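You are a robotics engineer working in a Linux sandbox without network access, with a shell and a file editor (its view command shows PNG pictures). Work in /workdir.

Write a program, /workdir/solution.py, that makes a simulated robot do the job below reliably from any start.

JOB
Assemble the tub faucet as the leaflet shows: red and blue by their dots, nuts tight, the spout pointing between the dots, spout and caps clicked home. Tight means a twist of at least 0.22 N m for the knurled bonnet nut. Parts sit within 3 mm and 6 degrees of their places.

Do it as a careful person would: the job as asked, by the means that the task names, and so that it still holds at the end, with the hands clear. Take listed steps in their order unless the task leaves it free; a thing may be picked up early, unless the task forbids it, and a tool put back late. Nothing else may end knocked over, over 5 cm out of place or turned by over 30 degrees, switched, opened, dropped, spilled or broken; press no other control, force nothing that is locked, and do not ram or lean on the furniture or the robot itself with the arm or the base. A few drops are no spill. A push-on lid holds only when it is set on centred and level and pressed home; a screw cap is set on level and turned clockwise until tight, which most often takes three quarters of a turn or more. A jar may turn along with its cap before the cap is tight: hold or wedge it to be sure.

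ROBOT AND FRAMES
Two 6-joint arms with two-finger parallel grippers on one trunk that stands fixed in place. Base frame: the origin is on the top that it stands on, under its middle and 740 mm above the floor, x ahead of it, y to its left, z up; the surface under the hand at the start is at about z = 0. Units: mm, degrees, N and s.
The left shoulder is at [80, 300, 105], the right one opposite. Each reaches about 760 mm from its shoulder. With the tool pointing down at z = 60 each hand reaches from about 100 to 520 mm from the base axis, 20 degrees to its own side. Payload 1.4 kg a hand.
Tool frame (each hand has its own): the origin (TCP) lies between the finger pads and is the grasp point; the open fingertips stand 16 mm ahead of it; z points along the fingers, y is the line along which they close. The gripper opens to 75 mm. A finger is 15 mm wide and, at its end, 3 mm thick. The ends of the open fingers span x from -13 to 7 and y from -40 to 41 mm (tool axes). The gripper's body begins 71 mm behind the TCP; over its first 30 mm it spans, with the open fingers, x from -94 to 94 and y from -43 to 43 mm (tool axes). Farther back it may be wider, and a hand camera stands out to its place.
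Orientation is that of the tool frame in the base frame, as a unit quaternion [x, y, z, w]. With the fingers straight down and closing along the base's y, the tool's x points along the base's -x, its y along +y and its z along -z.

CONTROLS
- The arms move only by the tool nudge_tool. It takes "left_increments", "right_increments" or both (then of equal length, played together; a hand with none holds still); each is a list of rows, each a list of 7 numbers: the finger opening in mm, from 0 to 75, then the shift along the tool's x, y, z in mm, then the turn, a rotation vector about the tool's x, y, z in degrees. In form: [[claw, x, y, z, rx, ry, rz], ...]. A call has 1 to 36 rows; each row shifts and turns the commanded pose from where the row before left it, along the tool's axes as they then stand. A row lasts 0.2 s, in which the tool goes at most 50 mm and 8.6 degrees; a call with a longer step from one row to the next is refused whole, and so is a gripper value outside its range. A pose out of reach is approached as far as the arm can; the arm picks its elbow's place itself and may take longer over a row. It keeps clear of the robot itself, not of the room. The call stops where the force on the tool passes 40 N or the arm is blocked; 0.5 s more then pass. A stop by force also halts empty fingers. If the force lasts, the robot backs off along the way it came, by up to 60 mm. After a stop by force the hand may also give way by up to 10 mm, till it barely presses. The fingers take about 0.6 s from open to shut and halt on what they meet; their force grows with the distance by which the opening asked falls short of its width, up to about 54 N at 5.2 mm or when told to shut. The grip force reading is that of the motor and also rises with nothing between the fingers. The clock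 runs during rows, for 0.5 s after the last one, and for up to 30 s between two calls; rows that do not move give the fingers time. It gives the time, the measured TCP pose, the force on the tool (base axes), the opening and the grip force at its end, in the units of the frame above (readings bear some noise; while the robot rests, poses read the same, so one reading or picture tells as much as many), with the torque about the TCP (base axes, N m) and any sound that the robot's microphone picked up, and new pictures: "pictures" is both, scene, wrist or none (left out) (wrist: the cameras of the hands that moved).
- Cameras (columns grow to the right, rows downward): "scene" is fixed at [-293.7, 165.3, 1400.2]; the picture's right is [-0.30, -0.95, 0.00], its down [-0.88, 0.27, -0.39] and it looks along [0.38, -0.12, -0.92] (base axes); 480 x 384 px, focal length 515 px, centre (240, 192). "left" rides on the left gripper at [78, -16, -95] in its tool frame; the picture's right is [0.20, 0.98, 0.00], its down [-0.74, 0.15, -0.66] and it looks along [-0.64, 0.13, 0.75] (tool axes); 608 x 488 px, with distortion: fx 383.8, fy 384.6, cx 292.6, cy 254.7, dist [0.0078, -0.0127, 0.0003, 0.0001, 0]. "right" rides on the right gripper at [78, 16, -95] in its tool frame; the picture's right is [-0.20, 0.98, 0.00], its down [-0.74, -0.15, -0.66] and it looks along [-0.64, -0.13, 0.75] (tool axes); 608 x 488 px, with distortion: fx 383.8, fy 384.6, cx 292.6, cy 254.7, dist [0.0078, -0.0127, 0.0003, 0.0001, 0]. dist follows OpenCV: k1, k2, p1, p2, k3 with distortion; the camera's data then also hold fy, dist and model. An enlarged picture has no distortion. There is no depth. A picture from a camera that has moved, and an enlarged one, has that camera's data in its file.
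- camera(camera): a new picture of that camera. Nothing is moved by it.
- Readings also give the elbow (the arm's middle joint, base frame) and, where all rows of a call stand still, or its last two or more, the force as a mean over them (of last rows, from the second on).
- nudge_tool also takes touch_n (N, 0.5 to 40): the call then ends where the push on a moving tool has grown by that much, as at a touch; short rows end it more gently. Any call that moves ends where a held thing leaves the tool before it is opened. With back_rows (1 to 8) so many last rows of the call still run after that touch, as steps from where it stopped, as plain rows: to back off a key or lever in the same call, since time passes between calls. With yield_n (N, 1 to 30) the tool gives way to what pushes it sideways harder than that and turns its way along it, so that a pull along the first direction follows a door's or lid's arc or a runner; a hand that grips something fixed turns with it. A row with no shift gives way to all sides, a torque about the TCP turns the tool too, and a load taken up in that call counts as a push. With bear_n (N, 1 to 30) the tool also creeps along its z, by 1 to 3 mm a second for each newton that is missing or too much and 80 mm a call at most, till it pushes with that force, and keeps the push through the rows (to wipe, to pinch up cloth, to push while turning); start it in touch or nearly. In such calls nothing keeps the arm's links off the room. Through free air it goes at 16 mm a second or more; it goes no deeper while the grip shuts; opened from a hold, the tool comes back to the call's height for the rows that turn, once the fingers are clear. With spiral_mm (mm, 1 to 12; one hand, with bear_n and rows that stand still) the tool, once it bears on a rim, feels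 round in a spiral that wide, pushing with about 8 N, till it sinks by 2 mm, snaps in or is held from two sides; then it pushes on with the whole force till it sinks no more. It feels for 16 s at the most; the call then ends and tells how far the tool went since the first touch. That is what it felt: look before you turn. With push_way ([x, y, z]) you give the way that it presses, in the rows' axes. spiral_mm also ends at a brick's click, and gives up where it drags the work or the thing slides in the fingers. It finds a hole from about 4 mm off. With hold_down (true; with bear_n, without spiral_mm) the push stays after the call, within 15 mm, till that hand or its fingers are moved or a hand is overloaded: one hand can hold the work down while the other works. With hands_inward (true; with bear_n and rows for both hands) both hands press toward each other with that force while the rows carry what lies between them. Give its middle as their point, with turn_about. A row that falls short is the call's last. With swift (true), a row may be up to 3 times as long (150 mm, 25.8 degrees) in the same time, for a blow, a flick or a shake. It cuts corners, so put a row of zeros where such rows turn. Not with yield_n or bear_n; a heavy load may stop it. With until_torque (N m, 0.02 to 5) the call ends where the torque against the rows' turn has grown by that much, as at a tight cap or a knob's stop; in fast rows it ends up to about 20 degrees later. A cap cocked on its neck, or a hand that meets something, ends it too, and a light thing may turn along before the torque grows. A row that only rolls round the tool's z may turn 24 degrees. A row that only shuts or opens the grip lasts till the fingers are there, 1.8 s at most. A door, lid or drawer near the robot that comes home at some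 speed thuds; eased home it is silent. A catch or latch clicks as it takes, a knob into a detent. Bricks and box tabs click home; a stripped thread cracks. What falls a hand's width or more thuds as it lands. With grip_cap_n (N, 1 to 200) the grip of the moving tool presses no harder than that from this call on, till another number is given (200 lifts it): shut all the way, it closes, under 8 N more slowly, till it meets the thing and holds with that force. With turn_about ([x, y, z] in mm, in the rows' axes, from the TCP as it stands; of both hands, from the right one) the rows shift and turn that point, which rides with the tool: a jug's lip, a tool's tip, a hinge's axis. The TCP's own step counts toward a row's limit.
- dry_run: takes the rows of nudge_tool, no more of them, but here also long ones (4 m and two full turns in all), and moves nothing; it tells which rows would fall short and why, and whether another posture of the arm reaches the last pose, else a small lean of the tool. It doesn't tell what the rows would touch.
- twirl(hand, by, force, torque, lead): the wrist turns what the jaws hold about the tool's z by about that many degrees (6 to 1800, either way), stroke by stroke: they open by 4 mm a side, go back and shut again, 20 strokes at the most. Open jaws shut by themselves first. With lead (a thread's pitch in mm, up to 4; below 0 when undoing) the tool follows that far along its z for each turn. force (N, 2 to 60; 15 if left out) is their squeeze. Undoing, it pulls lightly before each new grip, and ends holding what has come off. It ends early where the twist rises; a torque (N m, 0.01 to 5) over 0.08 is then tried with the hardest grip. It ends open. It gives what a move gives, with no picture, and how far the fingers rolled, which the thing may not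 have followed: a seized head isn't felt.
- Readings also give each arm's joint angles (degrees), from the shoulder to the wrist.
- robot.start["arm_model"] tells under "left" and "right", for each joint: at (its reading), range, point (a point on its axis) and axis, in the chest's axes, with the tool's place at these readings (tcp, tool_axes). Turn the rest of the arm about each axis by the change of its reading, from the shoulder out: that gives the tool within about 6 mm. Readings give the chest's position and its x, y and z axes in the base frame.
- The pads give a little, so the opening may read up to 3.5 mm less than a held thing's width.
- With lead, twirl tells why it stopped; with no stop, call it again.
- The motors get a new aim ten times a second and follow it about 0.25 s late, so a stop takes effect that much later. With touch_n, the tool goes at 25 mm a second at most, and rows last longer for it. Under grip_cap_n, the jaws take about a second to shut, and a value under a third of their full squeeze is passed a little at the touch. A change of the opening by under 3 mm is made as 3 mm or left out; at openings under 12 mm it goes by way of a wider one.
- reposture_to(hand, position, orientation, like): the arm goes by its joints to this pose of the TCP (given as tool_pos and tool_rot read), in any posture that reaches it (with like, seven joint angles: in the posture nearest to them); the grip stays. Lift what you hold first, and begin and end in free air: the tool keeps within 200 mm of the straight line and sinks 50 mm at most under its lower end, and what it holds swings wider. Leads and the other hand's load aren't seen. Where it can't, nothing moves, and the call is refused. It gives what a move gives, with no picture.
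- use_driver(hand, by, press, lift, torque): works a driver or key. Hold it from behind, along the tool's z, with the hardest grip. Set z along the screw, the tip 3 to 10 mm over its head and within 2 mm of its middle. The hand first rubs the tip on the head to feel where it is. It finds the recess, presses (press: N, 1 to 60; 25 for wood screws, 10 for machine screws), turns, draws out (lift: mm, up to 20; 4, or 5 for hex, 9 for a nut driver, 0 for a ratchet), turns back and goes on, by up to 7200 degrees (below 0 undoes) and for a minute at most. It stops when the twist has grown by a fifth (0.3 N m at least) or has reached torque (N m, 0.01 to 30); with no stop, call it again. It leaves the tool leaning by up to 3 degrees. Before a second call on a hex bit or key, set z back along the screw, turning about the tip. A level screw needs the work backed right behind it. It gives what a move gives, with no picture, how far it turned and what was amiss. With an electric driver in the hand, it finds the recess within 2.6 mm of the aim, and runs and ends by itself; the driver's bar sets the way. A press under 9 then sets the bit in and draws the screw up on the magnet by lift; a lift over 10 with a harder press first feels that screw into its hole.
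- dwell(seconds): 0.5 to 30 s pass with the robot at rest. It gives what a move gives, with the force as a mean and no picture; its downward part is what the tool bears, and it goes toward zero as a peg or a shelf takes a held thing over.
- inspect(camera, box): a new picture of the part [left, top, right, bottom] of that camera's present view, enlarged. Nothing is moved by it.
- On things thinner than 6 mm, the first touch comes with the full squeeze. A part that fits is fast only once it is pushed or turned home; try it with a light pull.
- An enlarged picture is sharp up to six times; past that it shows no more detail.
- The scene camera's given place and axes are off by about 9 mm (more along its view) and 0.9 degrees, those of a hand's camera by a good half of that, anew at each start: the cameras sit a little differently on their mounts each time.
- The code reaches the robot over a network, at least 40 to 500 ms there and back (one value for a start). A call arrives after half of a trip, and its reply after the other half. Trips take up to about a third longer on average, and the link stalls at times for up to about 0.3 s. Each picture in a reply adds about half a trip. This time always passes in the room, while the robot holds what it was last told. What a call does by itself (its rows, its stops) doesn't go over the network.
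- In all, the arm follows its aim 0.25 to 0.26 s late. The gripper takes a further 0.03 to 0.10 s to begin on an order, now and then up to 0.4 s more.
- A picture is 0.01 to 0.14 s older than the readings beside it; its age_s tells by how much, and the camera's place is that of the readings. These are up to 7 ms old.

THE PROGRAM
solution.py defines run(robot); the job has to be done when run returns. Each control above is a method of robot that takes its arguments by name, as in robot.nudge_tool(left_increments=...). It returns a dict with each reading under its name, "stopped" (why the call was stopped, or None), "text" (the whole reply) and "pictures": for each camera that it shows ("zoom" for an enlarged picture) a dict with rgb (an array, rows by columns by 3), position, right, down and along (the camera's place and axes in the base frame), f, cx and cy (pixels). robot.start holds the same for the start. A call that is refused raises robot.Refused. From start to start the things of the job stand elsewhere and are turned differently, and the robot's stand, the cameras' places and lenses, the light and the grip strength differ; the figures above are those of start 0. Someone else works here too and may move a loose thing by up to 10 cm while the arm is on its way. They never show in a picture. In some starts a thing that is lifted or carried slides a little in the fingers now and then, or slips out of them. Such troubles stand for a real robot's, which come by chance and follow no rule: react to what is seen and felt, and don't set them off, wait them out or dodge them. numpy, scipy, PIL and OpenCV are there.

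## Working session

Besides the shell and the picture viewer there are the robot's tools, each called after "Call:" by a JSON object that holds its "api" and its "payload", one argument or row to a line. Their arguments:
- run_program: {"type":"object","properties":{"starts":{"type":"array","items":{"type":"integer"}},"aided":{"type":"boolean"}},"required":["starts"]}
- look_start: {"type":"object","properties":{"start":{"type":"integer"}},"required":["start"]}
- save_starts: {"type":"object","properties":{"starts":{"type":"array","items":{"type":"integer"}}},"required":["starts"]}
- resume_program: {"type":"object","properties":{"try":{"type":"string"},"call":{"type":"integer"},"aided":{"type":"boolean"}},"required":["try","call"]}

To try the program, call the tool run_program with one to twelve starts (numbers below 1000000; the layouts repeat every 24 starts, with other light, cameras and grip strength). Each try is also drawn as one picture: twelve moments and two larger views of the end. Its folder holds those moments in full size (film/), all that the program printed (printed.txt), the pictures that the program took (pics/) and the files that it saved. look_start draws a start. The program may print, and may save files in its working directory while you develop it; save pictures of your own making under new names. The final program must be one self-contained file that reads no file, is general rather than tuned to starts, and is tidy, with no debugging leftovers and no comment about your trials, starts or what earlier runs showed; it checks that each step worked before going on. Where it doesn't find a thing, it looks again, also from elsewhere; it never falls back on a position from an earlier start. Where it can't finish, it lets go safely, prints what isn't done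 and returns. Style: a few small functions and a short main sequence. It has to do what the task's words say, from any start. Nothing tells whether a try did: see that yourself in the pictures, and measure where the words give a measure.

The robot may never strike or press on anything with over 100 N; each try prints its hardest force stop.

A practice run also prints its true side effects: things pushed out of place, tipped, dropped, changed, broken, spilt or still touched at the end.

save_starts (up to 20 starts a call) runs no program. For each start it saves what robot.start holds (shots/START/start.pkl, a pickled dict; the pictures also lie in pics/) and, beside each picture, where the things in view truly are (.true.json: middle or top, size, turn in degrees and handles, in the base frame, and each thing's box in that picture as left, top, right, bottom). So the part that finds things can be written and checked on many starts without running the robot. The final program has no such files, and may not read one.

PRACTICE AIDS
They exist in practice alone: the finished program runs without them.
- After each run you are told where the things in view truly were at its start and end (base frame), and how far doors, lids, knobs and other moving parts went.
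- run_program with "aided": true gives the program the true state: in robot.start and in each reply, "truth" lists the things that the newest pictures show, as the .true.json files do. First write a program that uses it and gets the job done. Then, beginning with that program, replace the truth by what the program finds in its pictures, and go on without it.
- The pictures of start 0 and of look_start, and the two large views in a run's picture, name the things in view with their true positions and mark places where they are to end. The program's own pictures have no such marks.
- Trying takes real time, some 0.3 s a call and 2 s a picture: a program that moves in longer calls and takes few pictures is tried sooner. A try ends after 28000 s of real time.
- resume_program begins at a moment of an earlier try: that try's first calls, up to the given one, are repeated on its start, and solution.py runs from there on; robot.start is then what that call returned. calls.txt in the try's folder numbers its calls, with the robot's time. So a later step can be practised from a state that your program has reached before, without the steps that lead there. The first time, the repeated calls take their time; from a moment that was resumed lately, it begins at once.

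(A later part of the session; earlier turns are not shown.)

```bash
cd /workdir && cat src/40_room.py src/45_plan.py src/50_moves.py src/60_hands.py
```

```text
# ---------------------------------------------------------------- the room that the arms move in


def block(pose, size, radius=0.0):
    """A box that stands on a pose, with its sides padded by a radius."""
    return inv(pose @ shift((0, 0, size[2] / 2))), np.array(size) / 2, radius


def drum(pose, radius, height):
    return block(pose, (0, 0, height), radius)


def on_arch(bend):
    return shift(ARCH_MIDDLE) @ spin(0, bend) @ shift((0, ARCH_RADIUS, 0))


def spout_solids(pose):
    pieces = [block(pose @ on_arch(bend) @ shift((0, 0, -16)), (*np.multiply(ribbon(np.radians(bend)), 2), 32))
              for bend in np.linspace(14, 142, 6)]
    return pieces + [drum(pose, 20, 37), drum(pose @ shift((*PIN, 105)), 3, 16)]


def solids(thing):
    pose = thing.pose
    if thing.kind == "plate":
        valves = [drum(pose @ shift((x, 0, 0)), 15.6, RIM) for x in (-VALVE, VALVE)]
        return valves + [block(pose, BOARDS["plate"]), drum(pose @ shift((*POST, 0)), 10, POST_TOP)]
    if thing.kind == "holder":
        return [block(pose, BOARDS["holder"]), block(pose @ shift((0, -70, 0)), (56, 34, 87)), drum(pose @ shift(SEAT), 10, 28)]
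    if thing.kind == "spout":
        return spout_solids(pose)
    if thing.kind == "cartridge":
        return [drum(pose, 11, 25), drum(pose, 4, 81)]
    return [drum(pose, thing.radius, thing.height)]


FOOTINGS = [drum(np.eye(4), 50, 60), drum(shift((15, 0, 0)) @ spin(1, -18), 25, 900)] + [
    part for base in BASE.values() for part in (drum(shift(base), 42, 140), block(shift(base), (74, 204, 10)))]
# Rods round the trunk and the arms' feet, each given by its two ends and its radius.
GUARDED = [(np.zeros(3), 22 * UP, 56), (np.array([49, 0, 0]), np.array([-133, 0, 400]), 17)] + [
    rod for base in BASE.values() for rod in ((base + (7, -81, 40), base + (7, 81, 40), 34), (base, base + 139 * UP, 44))]
# Balls round the arm: the link that carries each, its place there and its radius.
LIMBS = ((2, (0, 0, -130), 42), (2, (0, 0, 0), 50), (3, (0, 0, -190), 45), (3, (0, 0, -125), 42), (3, (0, 0, -60), 42),
         (3, (0, 0, 0), 48), (4, (0, 0, 0), 40), (4, (-60, 0, 0), 40))
HOUSING = np.array([(-44, 0, -95, 32), (-44, 0, -130, 32), (0, 0, -120, 16), (40, -8, -120, 16), (82, -16, -105, 26)], float)


def hand_balls(hand, opening):
    """Points on the fingers and balls round the gripper and its camera, as rows of a place and a radius."""
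    points = [(x, y, -64, 4) for x in np.linspace(-90, 3, 5) for y in np.linspace(-40, 40, 5)]
    for z, rear in ((16, -3), (8, -8), (-2, -14), (-14, -25), (-28, -40), (-40, -66), (-52, -94)):
        across = np.linspace(rear, 7, int((7 - rear) / 22) + 2)
        points += [(x, side * (opening / 2 + y), z, 0) for x in across for side in (-1, 1) for y in (0, 9.5 - 0.41 * z)]
    return np.vstack([points, HOUSING * [1, np.sign(BASE[hand][1]), 1, 1]])


def distance(solid, points):
    frame, half, radius = solid
    x, y, z = np.moveaxis(abs(apply(frame, points)) - half, -1, 0)
    flat = np.hypot(np.maximum(x, 0), np.maximum(y, 0)) + np.minimum(np.maximum(x, y), 0) - radius
    return np.hypot(np.maximum(flat, 0), np.maximum(z, 0)) + np.minimum(np.maximum(flat, z), 0)


def arm_balls(arm, q, balls):
    """Where the balls of the hand, then those of the arm, are in these postures; their radii; the upper arm."""
    frames = [arm.footing @ frame for frame in chain(arm.hand, q + arm.offsets + FLEX * gravity_torque(arm.hand, q))]
    limbs = [apply(frames[link], [place]) for link, place, _ in LIMBS]
    radii = np.r_[balls[:, 3], [radius for _, _, radius in LIMBS]]
    return np.concatenate([apply(frames[6], balls[:, :3])] + limbs, -2), radii, drum(frames[2] @ shift((0, 0, -264)), 28, 264)


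def clearance(arm, q, balls, blocks, most=30.0, floor=0.0):
    """How far the arm keeps off the table, the blocks and itself in each of these postures."""
    points, radii, upper_arm = arm_balls(arm, q, balls)
    gaps = np.minimum(points[..., 2] - floor, most + radii)
    gaps[:, :len(balls)] = np.minimum(gaps[:, :len(balls)], distance(upper_arm, points[:, :len(balls)]))
    low, high = points.min(0) - radii[:, None] - most, points.max(0) + radii[:, None] + most
    for solid in blocks:
        near = distance(solid, (low + high) / 2) < norm(high - low, axis=1) / 2
        if near.any():
            gaps[:, near] = np.minimum(gaps[:, near], distance(solid, points[:, near]))
    return (gaps - radii).min(1)


def elbow_room(arm, q, opening):
    """How far the hand keeps off the places round the robot itself where it refuses to go."""
    frames, side = chain(arm.hand, q), np.sign(BASE[arm.hand][1])
    half = np.array([(-2, opening / 2 + 14, 5, 11), (-75, 45, -62, 25), (-12, 38, -57, 32)])
    balls = np.vstack([half, half * [1, -1, 1, 1], (84, -18 * side, -108, 21)])
    points, gaps = apply(frames[6], balls[:, :3]), []
    shoulder, elbow = frames[1][:, None, :3, 3], frames[2][:, None, :3, 3]
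    for a, b, radius in GUARDED + [(shoulder, shoulder + UP, 48), (shoulder, elbow, 35)]:
        share = np.clip(((points - a) * (b - a)).sum(-1) / ((b - a) ** 2).sum(-1), 0, 1)
        gaps.append(norm(points - a - share[..., None] * (b - a), axis=-1) - radius - balls[:, 3])
    return np.min(gaps, (0, 2))


def arm_blocks(arm):
    points, radii, _ = arm_balls(arm, arm.q, np.array([(-35, 0, -30, 55), (-44, 0, -85, 70), (70, 0, -108, 45)], float))
    load = spout_solids(arm.tcp() @ arm.held.hold) if arm.holds_spout() else []
    return load + [drum(shift(point - radius * UP), radius + 10, 2 * radius) for point, radius in zip(points, radii)]


def stopovers(arm, ends):
    """Postures that may serve on a way between two others: above and behind both ends, and at random between them."""
    poses = arm.pose_at(ends)
    nodes = [arm.joints_for(lifted) for rise in (30, 60, 100) for lifted in
             (shift(rise * UP) @ poses, poses @ shift(-rise * UP), shift(rise * UP) @ poses @ spin(1, -rise / 4))]
    nodes += [ends + np.array(way) * rise for rise in (8, 18, 32) for way in ((0, -1, 0, 0, 0, 0), (0, -1, 0.7, 0, 0, 0))]
    dice = np.random.default_rng(int(abs(ends).sum() * 1000))
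    between = ends[0] + dice.uniform(-0.2, 1.2, (150, 1)) * (ends[1] - ends[0]) + [0, -16, -3, -4, 0, 0]
    nodes = np.vstack(nodes + [between + dice.normal(size=(150, 6)) * [14, 12, 14, 14, 10, 25]])
    return nodes[(slack(nodes) > 0) & (nodes[:, 2] < max(130, *ends[:, 2]))]


def shortest(nodes, passable):
    """The shortest chain of passable legs from the first node to the second, or None."""
    lengths, checked = norm((nodes[:, None] - nodes) * [1, 1, 1, 0.5, 0.4, 0.2], axis=2) + 12, set()
    for _ in range(300):
        far, before = dijkstra(lengths, indices=0, return_predecessors=True)
        if np.isinf(far[1]):
            return None
        legs = [(before[1], 1)]
        while legs[0][0]:
            legs.insert(0, (before[legs[0][0]], legs[0][0]))
        for leg in legs:
            if leg not in checked and not passable(*nodes[list(leg)]):
                lengths[leg] = lengths[leg[::-1]] = 0
                break
            checked.add(leg)
        else:
            return [nodes[end] for _, end in legs]


def route(arm, goal, balls, blocks):
    """Postures by way of which the arm gets to a goal; it keeps the further off things the further it is from both ends."""
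    ends = np.array([arm.q, goal])
    room, places = clearance(arm, ends, balls, blocks) - 2.5, forward(arm.hand, ends)[:, :3, 3]
    own = min(elbow_room(arm, ends, arm.opening).min() - 3, 12)

    def free(q):
        away = norm(forward(arm.hand, q)[:, None, :3, 3] - places, axis=2)
        gaps = clearance(arm, q, balls, blocks, floor=np.clip(2 * growth * (away.min(1, keepdims=True) - 70), 0, 60))
        wanted = np.minimum((room + growth * np.maximum(away - grace, 0)).min(1), margin)
        return (gaps > wanted) & (elbow_room(arm, q, arm.opening) > own)

    def passable(start, end):
        return free(np.linspace(start, end, 3 * arm.count(start, end) + 4)).all()

    for margin, growth, grace in ((24, 0.25, 0), (20, 0.25, 55), (10, 0.1, 90)):
        if passable(*ends):
            return [goal]
        nodes = stopovers(arm, ends)
        way = shortest(np.vstack([ends, nodes[free(nodes)][:60]]), passable)
        if way:
            return way
    raise Trouble(f"the {arm.hand} arm finds no free way")
# ---------------------------------------------------------------- choosing arm and grip

# For each loose part: its width in the fingers, the height at which it is held, and how far that lies from their tips.
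HOLDS = {"cartridge": (8, 44, 6), "nut": (39, 13, 8), "cover": (50, 22, 8), "knob": (44, 19, 11), "cap": (17, 7.5, 4),
         "flange": (53, 6, 4), "button": (16, 8, 5), "spout": (37, 0, 11)}
LEANS = np.array([0, 8, 16, 24, 32, 42, 52, 60, 68, 76, 88, -10, -20, -32, -45, -58, -74, -88.0])
BENDS = np.array([12, 25, 40, 55, 70, 90, 105, 118, 130])
HEADINGS = spin(2, np.arange(0, 360, 12.0))
SPOTS = np.array(list(itertools.product(range(130, 520, 20), range(-440, 441, 20), [0.0])))


def gap_for(thing):
    return min(75.0, HOLDS[thing.kind][0] + 24.0)


def is_gripped(arm, thing):
    return 10 < arm.width < 46 if thing.kind == "spout" else abs(arm.width - HOLDS[thing.kind][0]) < 4.5


def rise_over(thing):
    """How far the hand rises with a part that it has taken."""
    return {"cartridge": 60.0, "spout": 38.0}.get(thing.kind, 50.0)


def is_lying(thing):
    return thing.kind == "cartridge" and thing.pose is not None and thing.pose[2, 2] < 0.5


def grips(thing):
    """The ways to hold a part as tool poses in its frame, and their costs; within a row only the heading differs."""
    width, height, tips = HOLDS[thing.kind]
    costs = (LEANS / 20) ** 2
    if thing.kind == "spout":
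        places = np.array([shift(on_arch(bend)[:3, 3]) @ spin(2, side) for bend in BENDS for side in (90, 270)])
        poses = (places[:, None] @ spin(1, 180 - LEANS) @ shift((0, 0, tips - 16))).reshape(-1, 4, 4)
        balls = hand_balls("left", width + 8)
        gaps = [distance(solid, apply(poses, balls[:, :3])) - balls[:, 3] for solid in spout_solids(np.eye(4))]
        free = np.min(gaps, (0, 2)) > 2.5
        return poses[free, None], (np.maximum(np.repeat(BENDS, 2) - 100, 0)[:, None] ** 2 / 30 + costs).ravel()[free]
    leaning = spin(1, 180 - LEANS) @ shift((-2, 0, tips - 16))
    if thing.kind == "cartridge":
        rows = [(z, k) for z in (35, height, 58, 73) for k in range(len(LEANS)) if z in (height, 58) or abs(LEANS[k]) > 40]
        return np.array([HEADINGS @ shift(z * UP) @ leaning[k] for z, k in rows]), np.array([costs[k] + abs(z - height) / 10 for z, k in rows])
    lowest = 2 + tips * np.cos(np.radians(LEANS)) + 5 * np.sin(np.radians(abs(LEANS)))
    return HEADINGS @ (shift(np.maximum(height, lowest)[:, None] * UP) @ leaning)[:, None], costs * (1 + 3 * (lowest > height + 1.5))


def leverage(thing, poses):
    """What it costs to push a part home with these grips; the spout tips if it is pushed far from its post."""
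    ahead = -apply(poses, [(0, 0, 5)])[..., 0, 1] * (thing.kind == "spout")
    return np.where(ahead < 55, (ahead / 14) ** 2, np.inf)


def upward(poses):
    return UP


def slanting(poses):
    return UP - poses[..., :3, 2] * [1, 1, 0]


def exit_for(thing, pose):
    """The rule for the direction in which the tool comes to a part at this pose and leaves it."""
    return slanting if pose[2, 3] < 30 and thing.kind != "spout" else upward


def backed_off(poses, rise, way_out=upward):
    return shift(rise * way_out(poses)) @ poses


def effort(arm, poses, rise, opening, blocks, way_out=upward, leeway=0.0):
    """What it costs the arm to come down to each pose from this far above; infinite where it can't."""
    q = arm.joints_for(np.array([backed_off(poses.reshape(-1, 4, 4), up, way_out) for up in (0, 8, (8 + rise) / 2, rise)]))
    room, costs = slack(q).min(0), np.full(q.shape[1], np.inf)
    can = room > 0.5
    for barred in arm.barred:
        can &= abs((q - barred) * [1, 1, 1, 1, 1, 0.4]).max(-1).min(0) > 4
    if can.any():
        gaps = clearance(arm, q[:, can].reshape(-1, 6), hand_balls(arm.hand, opening), blocks, 14.0).reshape(4, -1)
        gap, own = np.minimum(gaps[0] + 8, gaps[1:].min(0)), elbow_room(arm, q[:, can].reshape(-1, 6), opening).reshape(4, -1).min(0)
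        strain = np.maximum(45 - q[0, can, 2], 0) / 8 + np.maximum(q[0, can, 2] - 130, 0) / 4 + (q[0, can, 5] / 110) ** 2
        squeeze = np.maximum(10 - gap, 0) ** 2 / 3 + np.maximum(8 - room[can], 0) ** 2 / 8 + np.maximum(22 - own, 0) ** 2 / 16
        costs[can] = np.where((gaps[0] + leeway > 0.3) & (gap + leeway > 1.5) & (own > -8), strain + squeeze, np.inf)
    return costs.reshape(poses.shape[:-2])


def rests(bench, thing, goal):
    """Where a part can be set down and taken anew: bare places for a round one, its post at any heading for the spout."""
    blocks = bench.blocks(thing)
    if thing.kind == "spout":
        poses, points = goal @ HEADINGS, thing.shape[thing.shape[:, 2] > 45, :3][::20]
        return poses[np.min([distance(solid, apply(poses, points)) for solid in blocks], (0, 2)) > 12]
    gap = np.min([distance(solid, SPOTS + z * UP) for solid in bench.blocks() for z in (5, 60)], 0)
    inland = ndimage.binary_erosion(bench.table, iterations=20)[tuple(((SPOTS[:, :2] - TABLE[0, 0]) // CELL).astype(int).T)]
    reaches = np.array([norm(SPOTS - base, axis=1) for base in BASE.values()])
    chosen = []
    for far, count in ((reaches.max(0) - 420, 6), (abs(reaches[0] - 290), 8), (abs(reaches[1] - 290), 10)):
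        for k in np.argsort(np.maximum(far, 0) + 3 * np.maximum(85 - gap, 0)):
            if gap[k] > 45 and inland[k] and len(chosen) < count and all(norm(SPOTS[k] - spot) > 50 for spot in chosen):
                chosen.append(SPOTS[k])
    may_lie = is_lying(thing) or thing.kind == "cartridge" and thing.pose is None
    on_side = [lying(thing, spot, heading) for spot in chosen[6:] for heading in range(0, 360, 45) if may_lie]
    return np.reshape([shift(spot) for spot in chosen] + on_side, (-1, 4, 4))


def choices(bench, thing, goal, rise):
    """The ways to bring a part to a goal, cheapest first: their cost, the arm, its grip, and a rest on the way or None."""
    (poses, costs), others = grips(thing), bench.blocks(thing)

    def efforts(pose, lift, loaded=True):
        blocks, way_out = others if loaded else bench.blocks(), exit_for(thing, pose)
        return np.array([effort(arm, pose @ poses, lift, gap_for(thing), blocks, way_out) for arm in bench.arms])

    taking = efforts(thing.pose, rise_over(thing), False) + costs[:, None]
    last = efforts(goal, rise).min(2) + leverage(thing, poses[:, 0])
    after, via = last, np.full(last.shape, None)
    if (taking.min(2) + last).min() > 12:
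        for rest in rests(bench, thing, goal):
            there = efforts(rest, rise_over(thing)).min(2)
            relayed = there + (there + costs + last).min() + 7
            for cell in zip(*np.nonzero(relayed < after)):
                via[cell] = rest
            after = np.minimum(after, relayed)
    total = taking + after[..., None]
    cells = zip(*np.unravel_index(np.argsort(total, None)[:np.isfinite(total).sum()], total.shape))
    return [(total[hand, row, k], bench.arms[hand], poses[row, k], via[hand, row]) for hand, row, k in cells]


def odd_choices(bench, arm, thing, count=4000):
    """Grips for a part that is awkward to get at, found by varying the best ones at random; its way on is left open."""
    dice, pads = np.random.default_rng(0), shift((2, 0, 16 - HOLDS[thing.kind][2]))
    ways, spread = grips(thing)[0].reshape(-1, 4, 4), np.array([[6], [10], [20]] if is_lying(thing) else [[6], [3], [0]])
    ways = ways[(thing.pose @ ways)[:, 2, 2] < -0.4]
    for leeway, share in ((12, 1.0), (6, 0.6), (2, 0.3), (0, 0.15)):
        heading, lean, skew = dice.normal(size=(3, count)) * spread * share
        ways = spin(2, heading) @ dice.choice(ways, count) @ pads @ spin(1, lean) @ spin(2, skew) @ inv(pads)
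        poses = thing.pose @ ways
        costs = effort(arm, poses, rise_over(thing), gap_for(thing), bench.blocks(), exit_for(thing, thing.pose), leeway)
        costs += 10 + 16 * (1 + poses[:, 2, 2]) + np.where(abs(ways[:, 2, 1]) < 0.65, 12 * ways[:, 2, 1] ** 2, np.inf)
        kept = np.argsort(costs)[:min(100, np.isfinite(costs).sum())]
        ways = ways[kept]
        if not len(ways):
            break
    return [(cost, arm, way, None) for cost, way in zip(costs[kept], ways)]
# ---------------------------------------------------------------- moving soft joints with friction

FRICTION = np.array([0.52, 0.47, 0.42, 1.0, 1.2, 0.92])  # degrees by which a moving joint trails its aim
LOADED = np.array([0.0, 0.135, 0.13, 0.55, 0.3, 0.0])  # and more for each N m that it bears
SAG = np.array([0.0, 0.022, 0.045, -0.08, 0.0, 0.0])  # degrees by which it hangs below its aim for each N m
STIFFNESS = np.radians([80, 80, 80, 10, 10, 10])  # N m for each degree
SPOUT_WEIGHT = 2.8
SUBSETS = np.array(list(itertools.product((0, 1), repeat=6)))


def drag(arm, q, way):
    """By how much the aim must lead the joints if they are to move this way."""
    load, carried = gravity_torque(arm.hand, q), 0.0
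    if arm.holds_spout():
        carried = gravity_torque(arm.hand, q, [(6, SPOUT_WEIGHT, apply(arm.held.hold, (0, -48, 65)))])
    return way * (FRICTION + LOADED * abs(load + carried)) - SAG * load - carried / STIFFNESS


def follow(arm, path, **options):
    steps = np.diff(np.vstack([arm.q, path]), axis=0)
    way = np.clip(steps / 0.02, -1, 1) * (abs(path - arm.q).max(0) > 0.1)
    aims = path + drag(arm, path, way)
    play({arm: arm.through(aims) + [aims[-1]]}, **options)


def ease(arm, aim, rows=3):
    rows = max(rows, arm.count(arm.aim, aim))
    play({arm: list(np.linspace(arm.aim, aim, rows + 1)[1:]) + [aim]})


def glide(arm, pose, pace=6.0):
    """Moves the TCP along a straight line, by about so many millimetres in a row and slower at the end."""
    start = arm.tcp()
    step = step_between(start, pose)
    shares = np.linspace(0, 1, int(max(norm(step[:3]), 3 * norm(step[3:])) / pace) + 4)[1:]
    path = arm.joints_for(np.array([start @ twist(step * share) for share in 1 - (1 - shares) ** 1.4]))
    if slack(path).min() < -22:
        raise Trouble(f"a place is out of the {arm.hand} arm's reach")
    follow(arm, path)


def creep(arm, pose, point, height=1.0):
    """Takes one small step that brings a point of the tool to where this pose puts it; False if none would help.

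    Each joint that moves adds an error of its own, so the fewest and finest joints that will do are chosen."""
    now = arm.tcp()
    weights = np.array([2.0, 2.0, 1 / height, 60, 60, 30])
    miss = np.r_[apply(pose, point) - apply(now, point), Rotation.from_matrix(pose[:3, :3] @ now[:3, :3].T).as_rotvec()] * weights
    slopes = np.radians(jacobian(arm.hand, arm.q, apply(now, point))) * weights[:, None]
    steps = np.linalg.pinv(slopes * SUBSETS[:, None], 1e-6) @ miss * SUBSETS
    rest = arm.q + drag(arm, arm.q, 0)
    lead, wanted = arm.aim - rest, arm.q + drag(arm, arm.q, np.sign(steps)) - rest
    ready = lead * np.sign(steps) > 0.7 * abs(wanted)
    errors = SUBSETS * (np.where(ready, 0.11, 0.17) + 0.1 * abs(steps)) * norm(slopes, axis=0)
    pick = (norm(miss - steps @ slopes.T, axis=1) ** 2 + norm(errors, axis=1) ** 2 + 0.3 * SUBSETS.sum(1)).argmin()
    if pick:
        ease(arm, np.where(SUBSETS[pick], rest + steps[pick] + np.where(ready[pick], lead, 0.88 * wanted[pick]), arm.aim))
    return pick > 0


def trim(arm, pose, point, height=1.0, steps=6):
    for _ in range(steps):
        if not creep(arm, pose, point, height):
            break


def bear(arm, pose, point, push):
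    """Aims beyond a pose, so that the tool gives this push (N) at a point once it is there."""
    q = arm.joints_for(pose)
    torque = push / 1000 @ jacobian(arm.hand, q, apply(pose, point))[:3]
    ease(arm, q + torque / STIFFNESS + drag(arm, q, np.clip((q - arm.q) / 0.2, -1, 1)), 6)


def relax(arm):
    ease(arm, arm.q + drag(arm, arm.q, 0))


def grip(arm, opening, **options):
    arm.opening = opening
    play({arm: [arm.aim] * 3}, **options)


def travel(arm, goal, blocks):
    """Takes the hand and its load through free air to a posture."""
    if slack(goal) < -2:
        raise Trouble(f"a place is out of the {arm.hand} arm's reach")
    balls = hand_balls(arm.hand, max(arm.opening, arm.width))
    if arm.held:
        points = apply(arm.held.hold, arm.held.shape[::len(arm.held.shape) // 60, :3])
        balls = np.vstack([balls, np.insert(points, 3, 0.0, 1)])
    path = [arm.q]
    for end in route(arm, goal, balls, blocks + arm_blocks(arm.other)):
        shares = np.linspace(0, np.pi, int(1.7 * arm.count(path[-1], end)) + 4)[1:, None]
        path += list(path[-1] + (end - path[-1]) * (1 - np.cos(shares)) / 2)
    follow(arm, np.array(path[1:]))
    if abs(arm.q - goal).max() > 2.0:
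        arm.resync(goal)
# ---------------------------------------------------------------- the bench, and looking at it

PARKED = np.array([-32.0, -32, 92, 75, 0, 0])
OUTLOOKS = np.array([spin(2, side) @ spin(1, 180 - slope) @ spin(2, roll) @ shift(-far * UP) @ spin(0, -10)
                     for side in range(0, 360, 20) for slope in (12, 25, 38, 52, 64) for roll in range(0, 360, 30)
                     for far in (230, 290, 370, 470)])


class Bench:
    """What is known of the table, and the two arms that work on it."""

    def __init__(self, robot):
        self.robot, self.arms = robot, [Arm(robot, hand) for hand in BASE]
        self.arms[0].other, self.arms[1].other = self.arms[::-1]
        self.calibration = Calibration(self.arms)
        self.things = [Thing(kind, colour) for kind in ("cartridge", "nut", "cover", "knob", "cap") for colour in ("red", "blue")]
        self.things += [Thing(kind) for kind in ("flange", "spout", "button", "holder", "plate")]
        self.parts, (self.spout, _, self.holder, self.plate) = self.things[:-2], self.things[-4:]
        self.fixed, self.table, self.valves, self.eyes, self.doubt = list(FOOTINGS), None, {}, [np.zeros(3)], False

    def loose(self):
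        return [thing for thing in self.parts if thing.kind in KINDS and not thing.mounted]

    def blocks(self, *without):
        return self.fixed + [solid for thing in self.things if thing not in without and thing.pose is not None
                             for solid in solids(thing)]

    def bare(self, *without):
        """The cells of the table on which nothing is known to stand."""
        cells, feet = np.insert(TABLE, 2, 8.0, -1), [drum(shift(place), 95, 20) for place in (*BASE.values(), (0, 0, 0))]
        return self.table & (np.min([distance(solid, cells) for solid in self.blocks(*without) + feet], 0) > 0)


def park(bench, arm):
    posture = PARKED * MIRROR[arm.hand]
    if abs(arm.q - posture).max() > 4:
        travel(arm, posture, bench.blocks())


def go(bench, arm, pose):
    if not arm.other.holds_spout():
        park(bench, arm.other)
    travel(arm, arm.joints_for(pose), bench.blocks())


def look(arm):
    view = arm.view(arm.robot.camera(camera=arm.hand)["pictures"][arm.hand])
    view.hues = hues(view)
    return view


def looks_from(bench, arm, poses):
    """Pictures from those of these tool poses that the arm gets to."""
    views = []
    for pose in poses:
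        try:
            go(bench, arm, pose)
            views.append(look(arm))
        except Trouble as trouble:
            print("a look is left out:", trouble)
    return views


def look_at(bench, place, count, far=230.0, slope=0.0):
    """Pictures of a place from about this far and this far off the upright, from sides that have not been used yet."""
    eyes, busy = shift(place) @ OUTLOOKS, [arm for arm in bench.arms if arm.holds_spout()]
    lines, blocks = np.linspace(place, eyes[:, :3, 3], 9)[2:], bench.blocks()
    costs = abs(norm(eyes[:, :3, 3] - place, axis=1) - far) / 50 + 6 * abs(np.cos(np.radians(slope)) + eyes[:, 2, 2])
    costs[np.min([distance(solid, lines) for solid in bench.fixed], (0, 1)) < 10] = np.inf
    for arm in busy:
        blocks += arm_blocks(arm)
        gaps = [norm(lines - ball[:3], axis=2) - ball[3] for ball in np.vstack([arm.body(), arm.fist()])]
        costs += np.maximum(30 - np.min(gaps, (0, 1)), 0) / 4
    options = []
    for arm in [arm for arm in bench.arms if arm not in busy]:
        poses = eyes @ inv(arm.mount)
        high = np.flatnonzero((apply(poses, [(0, 0, 16), (-94, 0, -55)])[..., 2].min(1) > 125) & np.isfinite(costs))
        totals = costs[high] + effort(arm, shift(-15 * UP) @ poses[high], 15, arm.opening, blocks)
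        options.append((-totals.min(initial=np.inf), arm, high, totals))
    (_, arm, high, totals), chosen = best(options), []
    while len(chosen) < count and np.isfinite(totals).any():
        apart = norm(eyes[high, None, :3, 3] - np.array(bench.eyes), axis=2).min(1)
        chosen.append(high[(totals + 6 * np.exp(-apart / 80)).argmin()])
        bench.eyes.append(eyes[chosen[-1], :3, 3])
    return looks_from(bench, arm, eyes[chosen] @ inv(arm.mount))


def study_plate(bench, arm, count=5):
    """Pictures of the plate from postures like those of the work, which differ as much as they can."""
    places = shift(apply(bench.plate.pose, [(x, 0, z) for x in (-VALVE, 0, VALVE) for z in (115, 150)]))
    poses = (places[:, None, None] @ HEADINGS[::2, None] @ spin(1, [190, 175, 160, 140])).reshape(-1, 4, 4)
    poses = poses[effort(arm, poses, 10, arm.opening, bench.blocks()) < 2.5]
    postures, chosen = arm.joints_for(poses) * [1, 1, 1, 1, 1, 0.4], [0]
    while len(poses) and len(chosen) <= count:
        chosen.append(norm(postures[:, None] - postures[chosen], axis=2).min(1).argmax())
    return looks_from(bench, arm, poses[sorted(set(chosen[1:]), key=lambda k: postures[k, 5])])
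```

```bash
cd /workdir && cat src/65_search.py src/67_carry.py
```

```text
# ---------------------------------------------------------------- looking for things


def assign(bench, things, views, within=True):
    """Gives each of these round parts its own place, so that they fit the views best on the whole."""
    shares = {level: hue_shares(views, level) for level in {thing.level for thing in things}}
    allowed, places, seen, options = bench.bare(*things) & within, [], {}, {}
    for row, thing in enumerate(things):
        if (thing.kind, thing.hues) not in seen:
            seen[thing.kind, thing.hues] = sightings(thing, shares[thing.level], views, allowed)
        for rated, pose in seen[thing.kind, thing.hues]:
            column = next((k for k, place in enumerate(places) if norm(place - middle(pose)) < 28), len(places))
            places[column:column + 1] = [middle(pose)]
            options[row, column] = best([(rated, pose), options.get((row, column), (0.0, None))])
    worth = np.full((len(things), len(places) + len(things)), 0.08)
    for cell, (rated, _) in options.items():
        worth[cell] = max(rated, 0.08)
    for thing, cell in zip(things, zip(*linear_sum_assignment(np.sqrt(worth), maximize=True))):
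        thing.rated, thing.pose = options[cell] if worth[cell] > 0.08 else (0.0, None)


def find_spout(bench, views, within=True):
    """Finds the holder and the spout on it."""
    holder, spout = bench.holder, bench.spout
    rated, pose = find_board(holder, views, bench.bare(holder, spout, *bench.loose()) & within)
    if holder.pose is None or rated > 0.2:
        holder.rated, holder.pose = rated, pose
    seat = holder.pose @ shift(SEAT)
    near = nearest_views(views, apply(seat, (0, -60, 80)), 5)
    spout.rated, spout.pose = best([settle(spout, seat @ spin(2, turn), near, (3, 2, 1.5, 1)) for turn in range(-9, 10, 3)])


def search_spout(bench):
    """Looks for the spout on the post or on its holder; it may have swung round there, and then tips forward a little."""
    spout, holder, seat, found = bench.spout, bench.holder, goal_of(bench, bench.spout), []
    spout.pose = spout.last
    if is_near(spout.last, seat):
        views = look_at(bench, apply(spout.last, (0, -40, 60)), 4, 270, 35)
    else:
        bench.fixed.append(drum(holder.pose, 190, 140))
        views = [view for far in (290, 400) for view in look_at(bench, holder.pose[:3, 3] + 60 * UP, 3, far)]
        bench.fixed.pop()
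        find_spout(bench, views, around(holder.pose[:3, 3], 260))
        seat, found = holder.pose @ shift(SEAT), [(spout.rated + 0.06, spout.pose)]
    guesses = seat @ spin(2, np.arange(0, 360, 4.0)) @ shift(1.5 * UP) @ spin(0, 4)
    spout.rated, pose = best(found + [settle(spout, guess, views, (4, 2.5, 1.5, 1), (1.5, 1.5, 1, 2, 2, 3)) for guess in guesses])
    spout.pose = pose if spout.rated > 0.17 else None


def find_all(bench, views):
    bench.plate.rated, bench.plate.pose = find_board(bench.plate, views, bench.bare(*bench.things))
    redness = dot_redness(bench.plate.pose, views)
    bench.valves = dict(zip(("red", "blue") if redness[0] > redness[1] else ("blue", "red"), (-VALVE, VALVE)))
    find_spout(bench, views)
    assign(bench, bench.loose(), views)


def take_stock(bench, views, spots):
    for arm in bench.arms:
        arm.tint = table_tint([view for view in views if view.arm is arm])
    for view in views:
        view.hues = hues(view)
    bench.table = table_top(views)
    if (spots[:, 2] > DECK + 15).sum() > 25:
        foot, width = leaflet_pose(spots)
        bench.fixed.append(block(foot @ shift((0, LEAFLET[1] / 2, 0)), (width,) + LEAFLET[1:]))
    find_all(bench, views)


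def look_closer(bench):
    """Close pictures of the holder, the plate and all doubtful parts; till then the spout may be anywhere on its holder."""
    bench.fixed.append(drum(bench.holder.pose, 105, 140))
    views = look_at(bench, bench.holder.pose[:3, 3] + 95 * UP, 3, 290)
    for arm in bench.arms:
        views += study_plate(bench, arm)
    doubtful = [middle(thing.pose) for thing in bench.loose() if 0 < thing.rated < 0.25]
    for place in sorted(doubtful, key=lambda place: place[1]):
        if sum(norm(view.eye - place) < 330 for view in nearest_views(views, place)) < 2:
            views += look_at(bench, place, 2)
    bench.fixed.pop()
    return views


def find_things(bench):
    views = survey(bench.arms)
    take_stock(bench, views, bench.calibration.begin(views))
    for view in look_closer(bench):
        bench.calibration.add(view)
    bench.calibration.solve((0.4, 0.2, 0.12, 0.08))
    find_all(bench, bench.calibration.views)
    if any(thing.pose is None for thing in bench.loose()):
        assign(bench, bench.loose(), bench.calibration.views + sweep(bench))


def find_plate_again(bench):
    """Looks whether the plate has been moved, with all that is on it."""
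    plate, on_it = bench.plate, [thing for thing in bench.parts if thing.mounted and thing.pose is not None]
    views = look_at(bench, apply(plate.pose, (0, 0, DECK)), 3, 370)
    kept = settle(plate, plate.pose, views)
    rated, pose = best([kept, find_board(plate, views, bench.bare(plate, *on_it) & around(middle(plate.pose), 320))])
    pose = pose @ spin(2, 180 * (pose[:3, 0] @ plate.pose[:3, 0] < 0))
    if rated > 0.25 and norm(step_between(plate.pose, pose)) > 3:
        for thing in on_it + [plate]:
            thing.pose = pose @ inv(plate.pose) @ thing.pose
    bench.doubt = False


def sweep(bench):
    """Close pictures of the whole table."""
    places = [(x, y, 0) for y in (-500, -250, 0, 250, 500) for x in (130, 380, 630)]
    return [view for place in places if (bench.bare() & around(np.array(place), 60)).any()
            for view in look_at(bench, np.array(place), 2, 300)]


def search_round(bench, thing):
    """Looks first near where the part was, then all over the table."""
    views = []
    for reach in (130, 260) if thing.last is not None else ():
        views += look_at(bench, middle(thing.last) * [1, 1, 0], 3, 180 + reach)
        assign(bench, [thing], views, around(middle(thing.last), reach))
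        if thing.rated > 0.15:
            return
    assign(bench, bench.loose(), views + sweep(bench))


def search(bench, thing):
    """Looks for a part that is not where it was."""
    if thing is bench.spout:
        search_spout(bench)
    else:
        search_round(bench, thing)
    if thing.pose is None:
        raise Trouble(f"the {thing.name} is not to be found")
# ---------------------------------------------------------------- taking and setting down


def see_round(arm):
    """Measures in the hand's own picture how a round part lies in the fingers."""
    thing, view, found = arm.held, look(arm), []
    pads = view.tcp @ shift((2, 0, 6))
    view.room = hand_mask(view, 3, loaded=False)
    for drop, tilt in itertools.product((0, 5, 10, 15), (0, -10, 10)):
        guess = shift(-drop * UP) @ pads @ spin(1, tilt) @ inv(pads) @ view.tcp @ thing.hold
        pose, agreement = fit(thing.shape, guess, [view], (2.5, 1.5, 2.5, 1, 3, 1), (4, 2.5, 1.5, 1, 0.7), pads)
        found.append((rating(agreement) + 0.07 * (drop == tilt == 0), inv(view.tcp) @ pose))
    thing.rated, hold = best(found)
    thing.hold = hold if thing.rated > 0.2 else thing.hold
    view.load = apply(thing.hold, thing.shape[:, :3])
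    view.room = hand_mask(view, 3)
    return [view]


def see_spout(bench, arm):
    """Measures how the spout lies in the fingers. It hides their own camera's view, so the other hand looks."""
    spout, pose, found = arm.held, arm.tcp() @ arm.held.hold, []
    pads = pose @ shift(apply(inv(spout.hold), (2, 0, 6)))
    del bench.eyes[1:]
    views = look_at(bench, apply(pose, (0, -30, 30)), 4, 260, 58)
    park(bench, arm.other)
    for drop, tilt in itertools.product((0, 8, 16), (0, -7, 7, -14, 14, -21, 21)):
        guess = shift(-drop * UP) @ pads @ spin(0, tilt) @ inv(pads) @ pose
        rated, seen = settle(spout, guess, views, (8, 5, 3, 2, 1.5, 1), (4, 4, 4, 3, 2, 2))
        found.append((rated + 0.05 * (drop == tilt == 0), inv(arm.tcp()) @ seen))
    spout.rated, hold = best(found)
    spout.hold = hold if spout.rated > 0.22 else spout.hold
    return views if spout.rated > 0.22 else []


def see_hold(bench, arm):
    """Measures how the held part lies in the fingers, where it may have slid or turned; returns the pictures."""
    check_hold(arm)
    return see_spout(bench, arm) if arm.holds_spout() else see_round(arm)


def check_hold(arm):
    thing = arm.held
    if not is_gripped(arm, thing):
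        thing.lose(arm.tcp() @ thing.hold)
        arm.held = None
        raise Trouble(f"the {thing.name} is not in the fingers")


def confirm(bench, thing, view):
    """Fits a part anew from close by; a loose one is lost if it is not seen there, or better seen beside."""
    if thing is bench.spout:
        asides, rivals, limits = 4 * HEADINGS[::6, :3, 0], [0.16], ((4, 2.5, 1.5, 1), (4, 4, 1.5, 0, 0, 0.7))
    else:
        asides, rivals, limits = 8 * HEADINGS[::5, :3, 0], [0.08], ()
    rated, pose = best([settle(thing, shift(aside) @ thing.pose, [view], *limits) for aside in (np.zeros(3), *asides)])
    if thing in bench.loose():
        seen = sightings(thing, hue_shares([view], thing.level), [view], bench.bare(thing) & around(middle(pose), 45))
        rivals += [other for other, place in seen if norm(middle(place) - middle(pose)) > 6]
    if rated >= max(rivals):
        thing.pose = pose
    elif not thing.mounted:
        thing.lose(thing.pose)
        raise Trouble(f"the {thing.name} is no longer where it was")


def choose(bench, thing, goal):
    """The arm and the grip to take a part with, and where to set it down on its way to the goal, if at all."""
    options = choices(bench, thing, goal, rise_to(thing))
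    if thing in bench.loose() and (not options or options[0][0] > 22):
        options += [option for arm in bench.arms for option in odd_choices(bench, arm, thing)]
        options.sort(key=lambda option: option[0])
    for margin, count in ((5, 40), (1, 200)):
        for _, arm, way, rest in options[:count]:
            park(bench, arm.other)
            pose = thing.pose @ way
            if arm.reaches(backed_off(pose, rise_over(thing), exit_for(thing, thing.pose)), pose, margin):
                return arm, way, rest
    raise Trouble(f"no hand gets hold of the {thing.name}")


def squared(hold):
    """The hold of a lying part once the fingers have turned it parallel to themselves."""
    turn = Rotation.align_vectors([hold[:3, 2] * [1, 0, 1]], [hold[:3, 2]])[0].as_rotvec(degrees=True)
    hold = shift((2, 0, 10)) @ twist(np.r_[0, 0, 0, turn]) @ shift((-2, 0, -10)) @ hold
    return shift((0, -hold[1, 3], 0)) @ hold


def take(bench, arm, thing, way):
    """Shuts the fingers on a part with this grip."""
    way_out, pads = exit_for(thing, thing.pose), (2, 0, 10)
    arm.opening = gap_for(thing)
    go(bench, arm, backed_off(thing.pose @ way, rise_over(thing), way_out))
    confirm(bench, thing, look(arm))
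    with contextlib.suppress(Short):
        glide(arm, backed_off(thing.pose @ way, 2, way_out))
    with contextlib.suppress(Short):
        trim(arm, thing.pose @ way, pads, 0.6)
    if norm(apply(arm.tcp(), pads) - apply(thing.pose @ way, pads)) > 6:
        raise Trouble(f"the fingers do not get round the {thing.name}")
    with contextlib.suppress(Short):
        grip(arm, 0.0)
    hold = inv(arm.tcp()) @ thing.pose
    thing.hold, thing.pose, arm.held = squared(hold) if is_lying(thing) else hold, None, thing
    check_hold(arm)


def lift(arm):
    """Lifts a part that has just been taken; the spout is first set upright, or it would jam on its peg."""
    thing, pose = arm.held, arm.tcp() @ arm.held.hold
    if arm.holds_spout():
        pose = shift(pose[:3, 3]) @ spin(2, np.degrees(np.arctan2(pose[1, 0], pose[0, 0])))
        glide(arm, shift(3 * UP) @ pose @ inv(thing.hold))
    glide(arm, backed_off(pose @ inv(thing.hold), rise_over(thing), exit_for(thing, pose)), 8)
    check_hold(arm)


def best_seat(bench, arm, goals, rise):
    """Of the held part's poses at these goals, the cost and the pose that suit the arm best."""
    thing, goals = arm.held, np.reshape(goals, (-1, 1, 4, 4))
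    seats = (goals @ (HEADINGS[:1] if thing.kind == "spout" else HEADINGS)).reshape(-1, 4, 4)
    costs = effort(arm, seats @ inv(thing.hold), rise, gap_for(thing), bench.blocks(), exit_for(thing, seats[0]), 4.0)
    costs += 12 * (seats[:, 2, 2] < 0.5)
    return costs.min(), seats[costs.argmin()]


def let_go(arm, pose):
    thing = arm.held
    relax(arm)
    grip(arm, gap_for(thing))
    thing.pose, arm.held = pose, None
    glide(arm, backed_off(arm.tcp(), 38 if thing.kind == "spout" else 25, exit_for(thing, pose)))


def set_down(bench, arm, rest):
    """Puts the held part on this rest if the arm gets there, else on another one."""
    thing = arm.held
    cost, seat = best_seat(bench, arm, rest, rise_over(thing)) if rest is not None else (np.inf, None)
    if np.isinf(cost):
        cost, seat = best_seat(bench, arm, rests(bench, thing, goal_of(bench, thing)), rise_over(thing))
    if np.isinf(cost):
        raise Trouble(f"there is no place to set the {thing.name} down")
    if thing is bench.spout:
        seat = thread(bench, arm, seat)
        glide(arm, shift(4.5 * UP) @ seat @ inv(thing.hold), 4)
        let_go(arm, seat)
        thing.lose(seat)
        return search(bench, thing)
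    go(bench, arm, backed_off(seat @ inv(thing.hold), rise_over(thing), slanting))
    see_hold(bench, arm)
    glide(arm, backed_off(seat @ inv(thing.hold), 12))
    glide(arm, backed_off(seat @ inv(thing.hold), -1))
    let_go(arm, shift((middle(arm.tcp() @ thing.hold) - middle(seat)) * [1, 1, 0]) @ seat)


def swing(bench, spout):
    """Swings the spout round on its holder's peg, as far toward an arm as that arm can take it."""
    ways, found = grips(spout)[0][:, 0], []
    for arm in bench.arms:
        x, y, _ = apply(inv(spout.pose), BASE[arm.hand])
        turns = spin(2, np.linspace(0, np.clip(np.degrees(np.arctan2(x, -y)), -40, 40), 16))
        costs = effort(arm, spout.pose @ turns[:, None] @ ways, rise_over(spout), gap_for(spout), bench.blocks(spout))
        gains = np.arange(len(turns))[:, None] - np.maximum.accumulate(costs)
        last, way = np.unravel_index(gains.argmax(), gains.shape)
        found.append((gains.max(), arm, ways[way], turns[:last + 1]))
    gain, arm, way, turns = best(found)
    if gain > 0:
        take(bench, arm, spout, way)
        arc = arm.tcp() @ spout.hold @ turns
        follow(arm, arm.joints_for(shift(UP) @ arc @ inv(spout.hold)))
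        let_go(arm, arc[-1])
        spout.lose(arc[-1])
        search(bench, spout)


def is_far_out(bench, thing, goal):
    """True for a spout on its holder that no hand gets a good hold of."""
    if thing is not bench.spout or is_near(thing.pose, goal):
        return False
    return min([np.inf] + [option[0] for option in choices(bench, thing, goal, rise_to(thing))]) > 35


def fetch(bench, thing, goal):
    """Gets a part into a hand that can bring it to its goal; returns that arm and the part's pose there."""
    for _ in range(4):
        arm, rest = next((arm for arm in bench.arms if arm.held), None), None
        if arm is None:
            if thing.pose is None:
                search(bench, thing)
            if is_far_out(bench, thing, goal):
                swing(bench, thing)
            arm, way, rest = choose(bench, thing, goal)
            take(bench, arm, thing, way)
            lift(arm)
        if thing is not bench.spout:
            see_hold(bench, arm)
        cost, seat = best_seat(bench, arm, goal, rise_to(thing))
        if rest is None and np.isfinite(cost):
            return arm, seat
        set_down(bench, arm, rest)
    raise Trouble(f"no hand can bring the {thing.name} to its place")
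```

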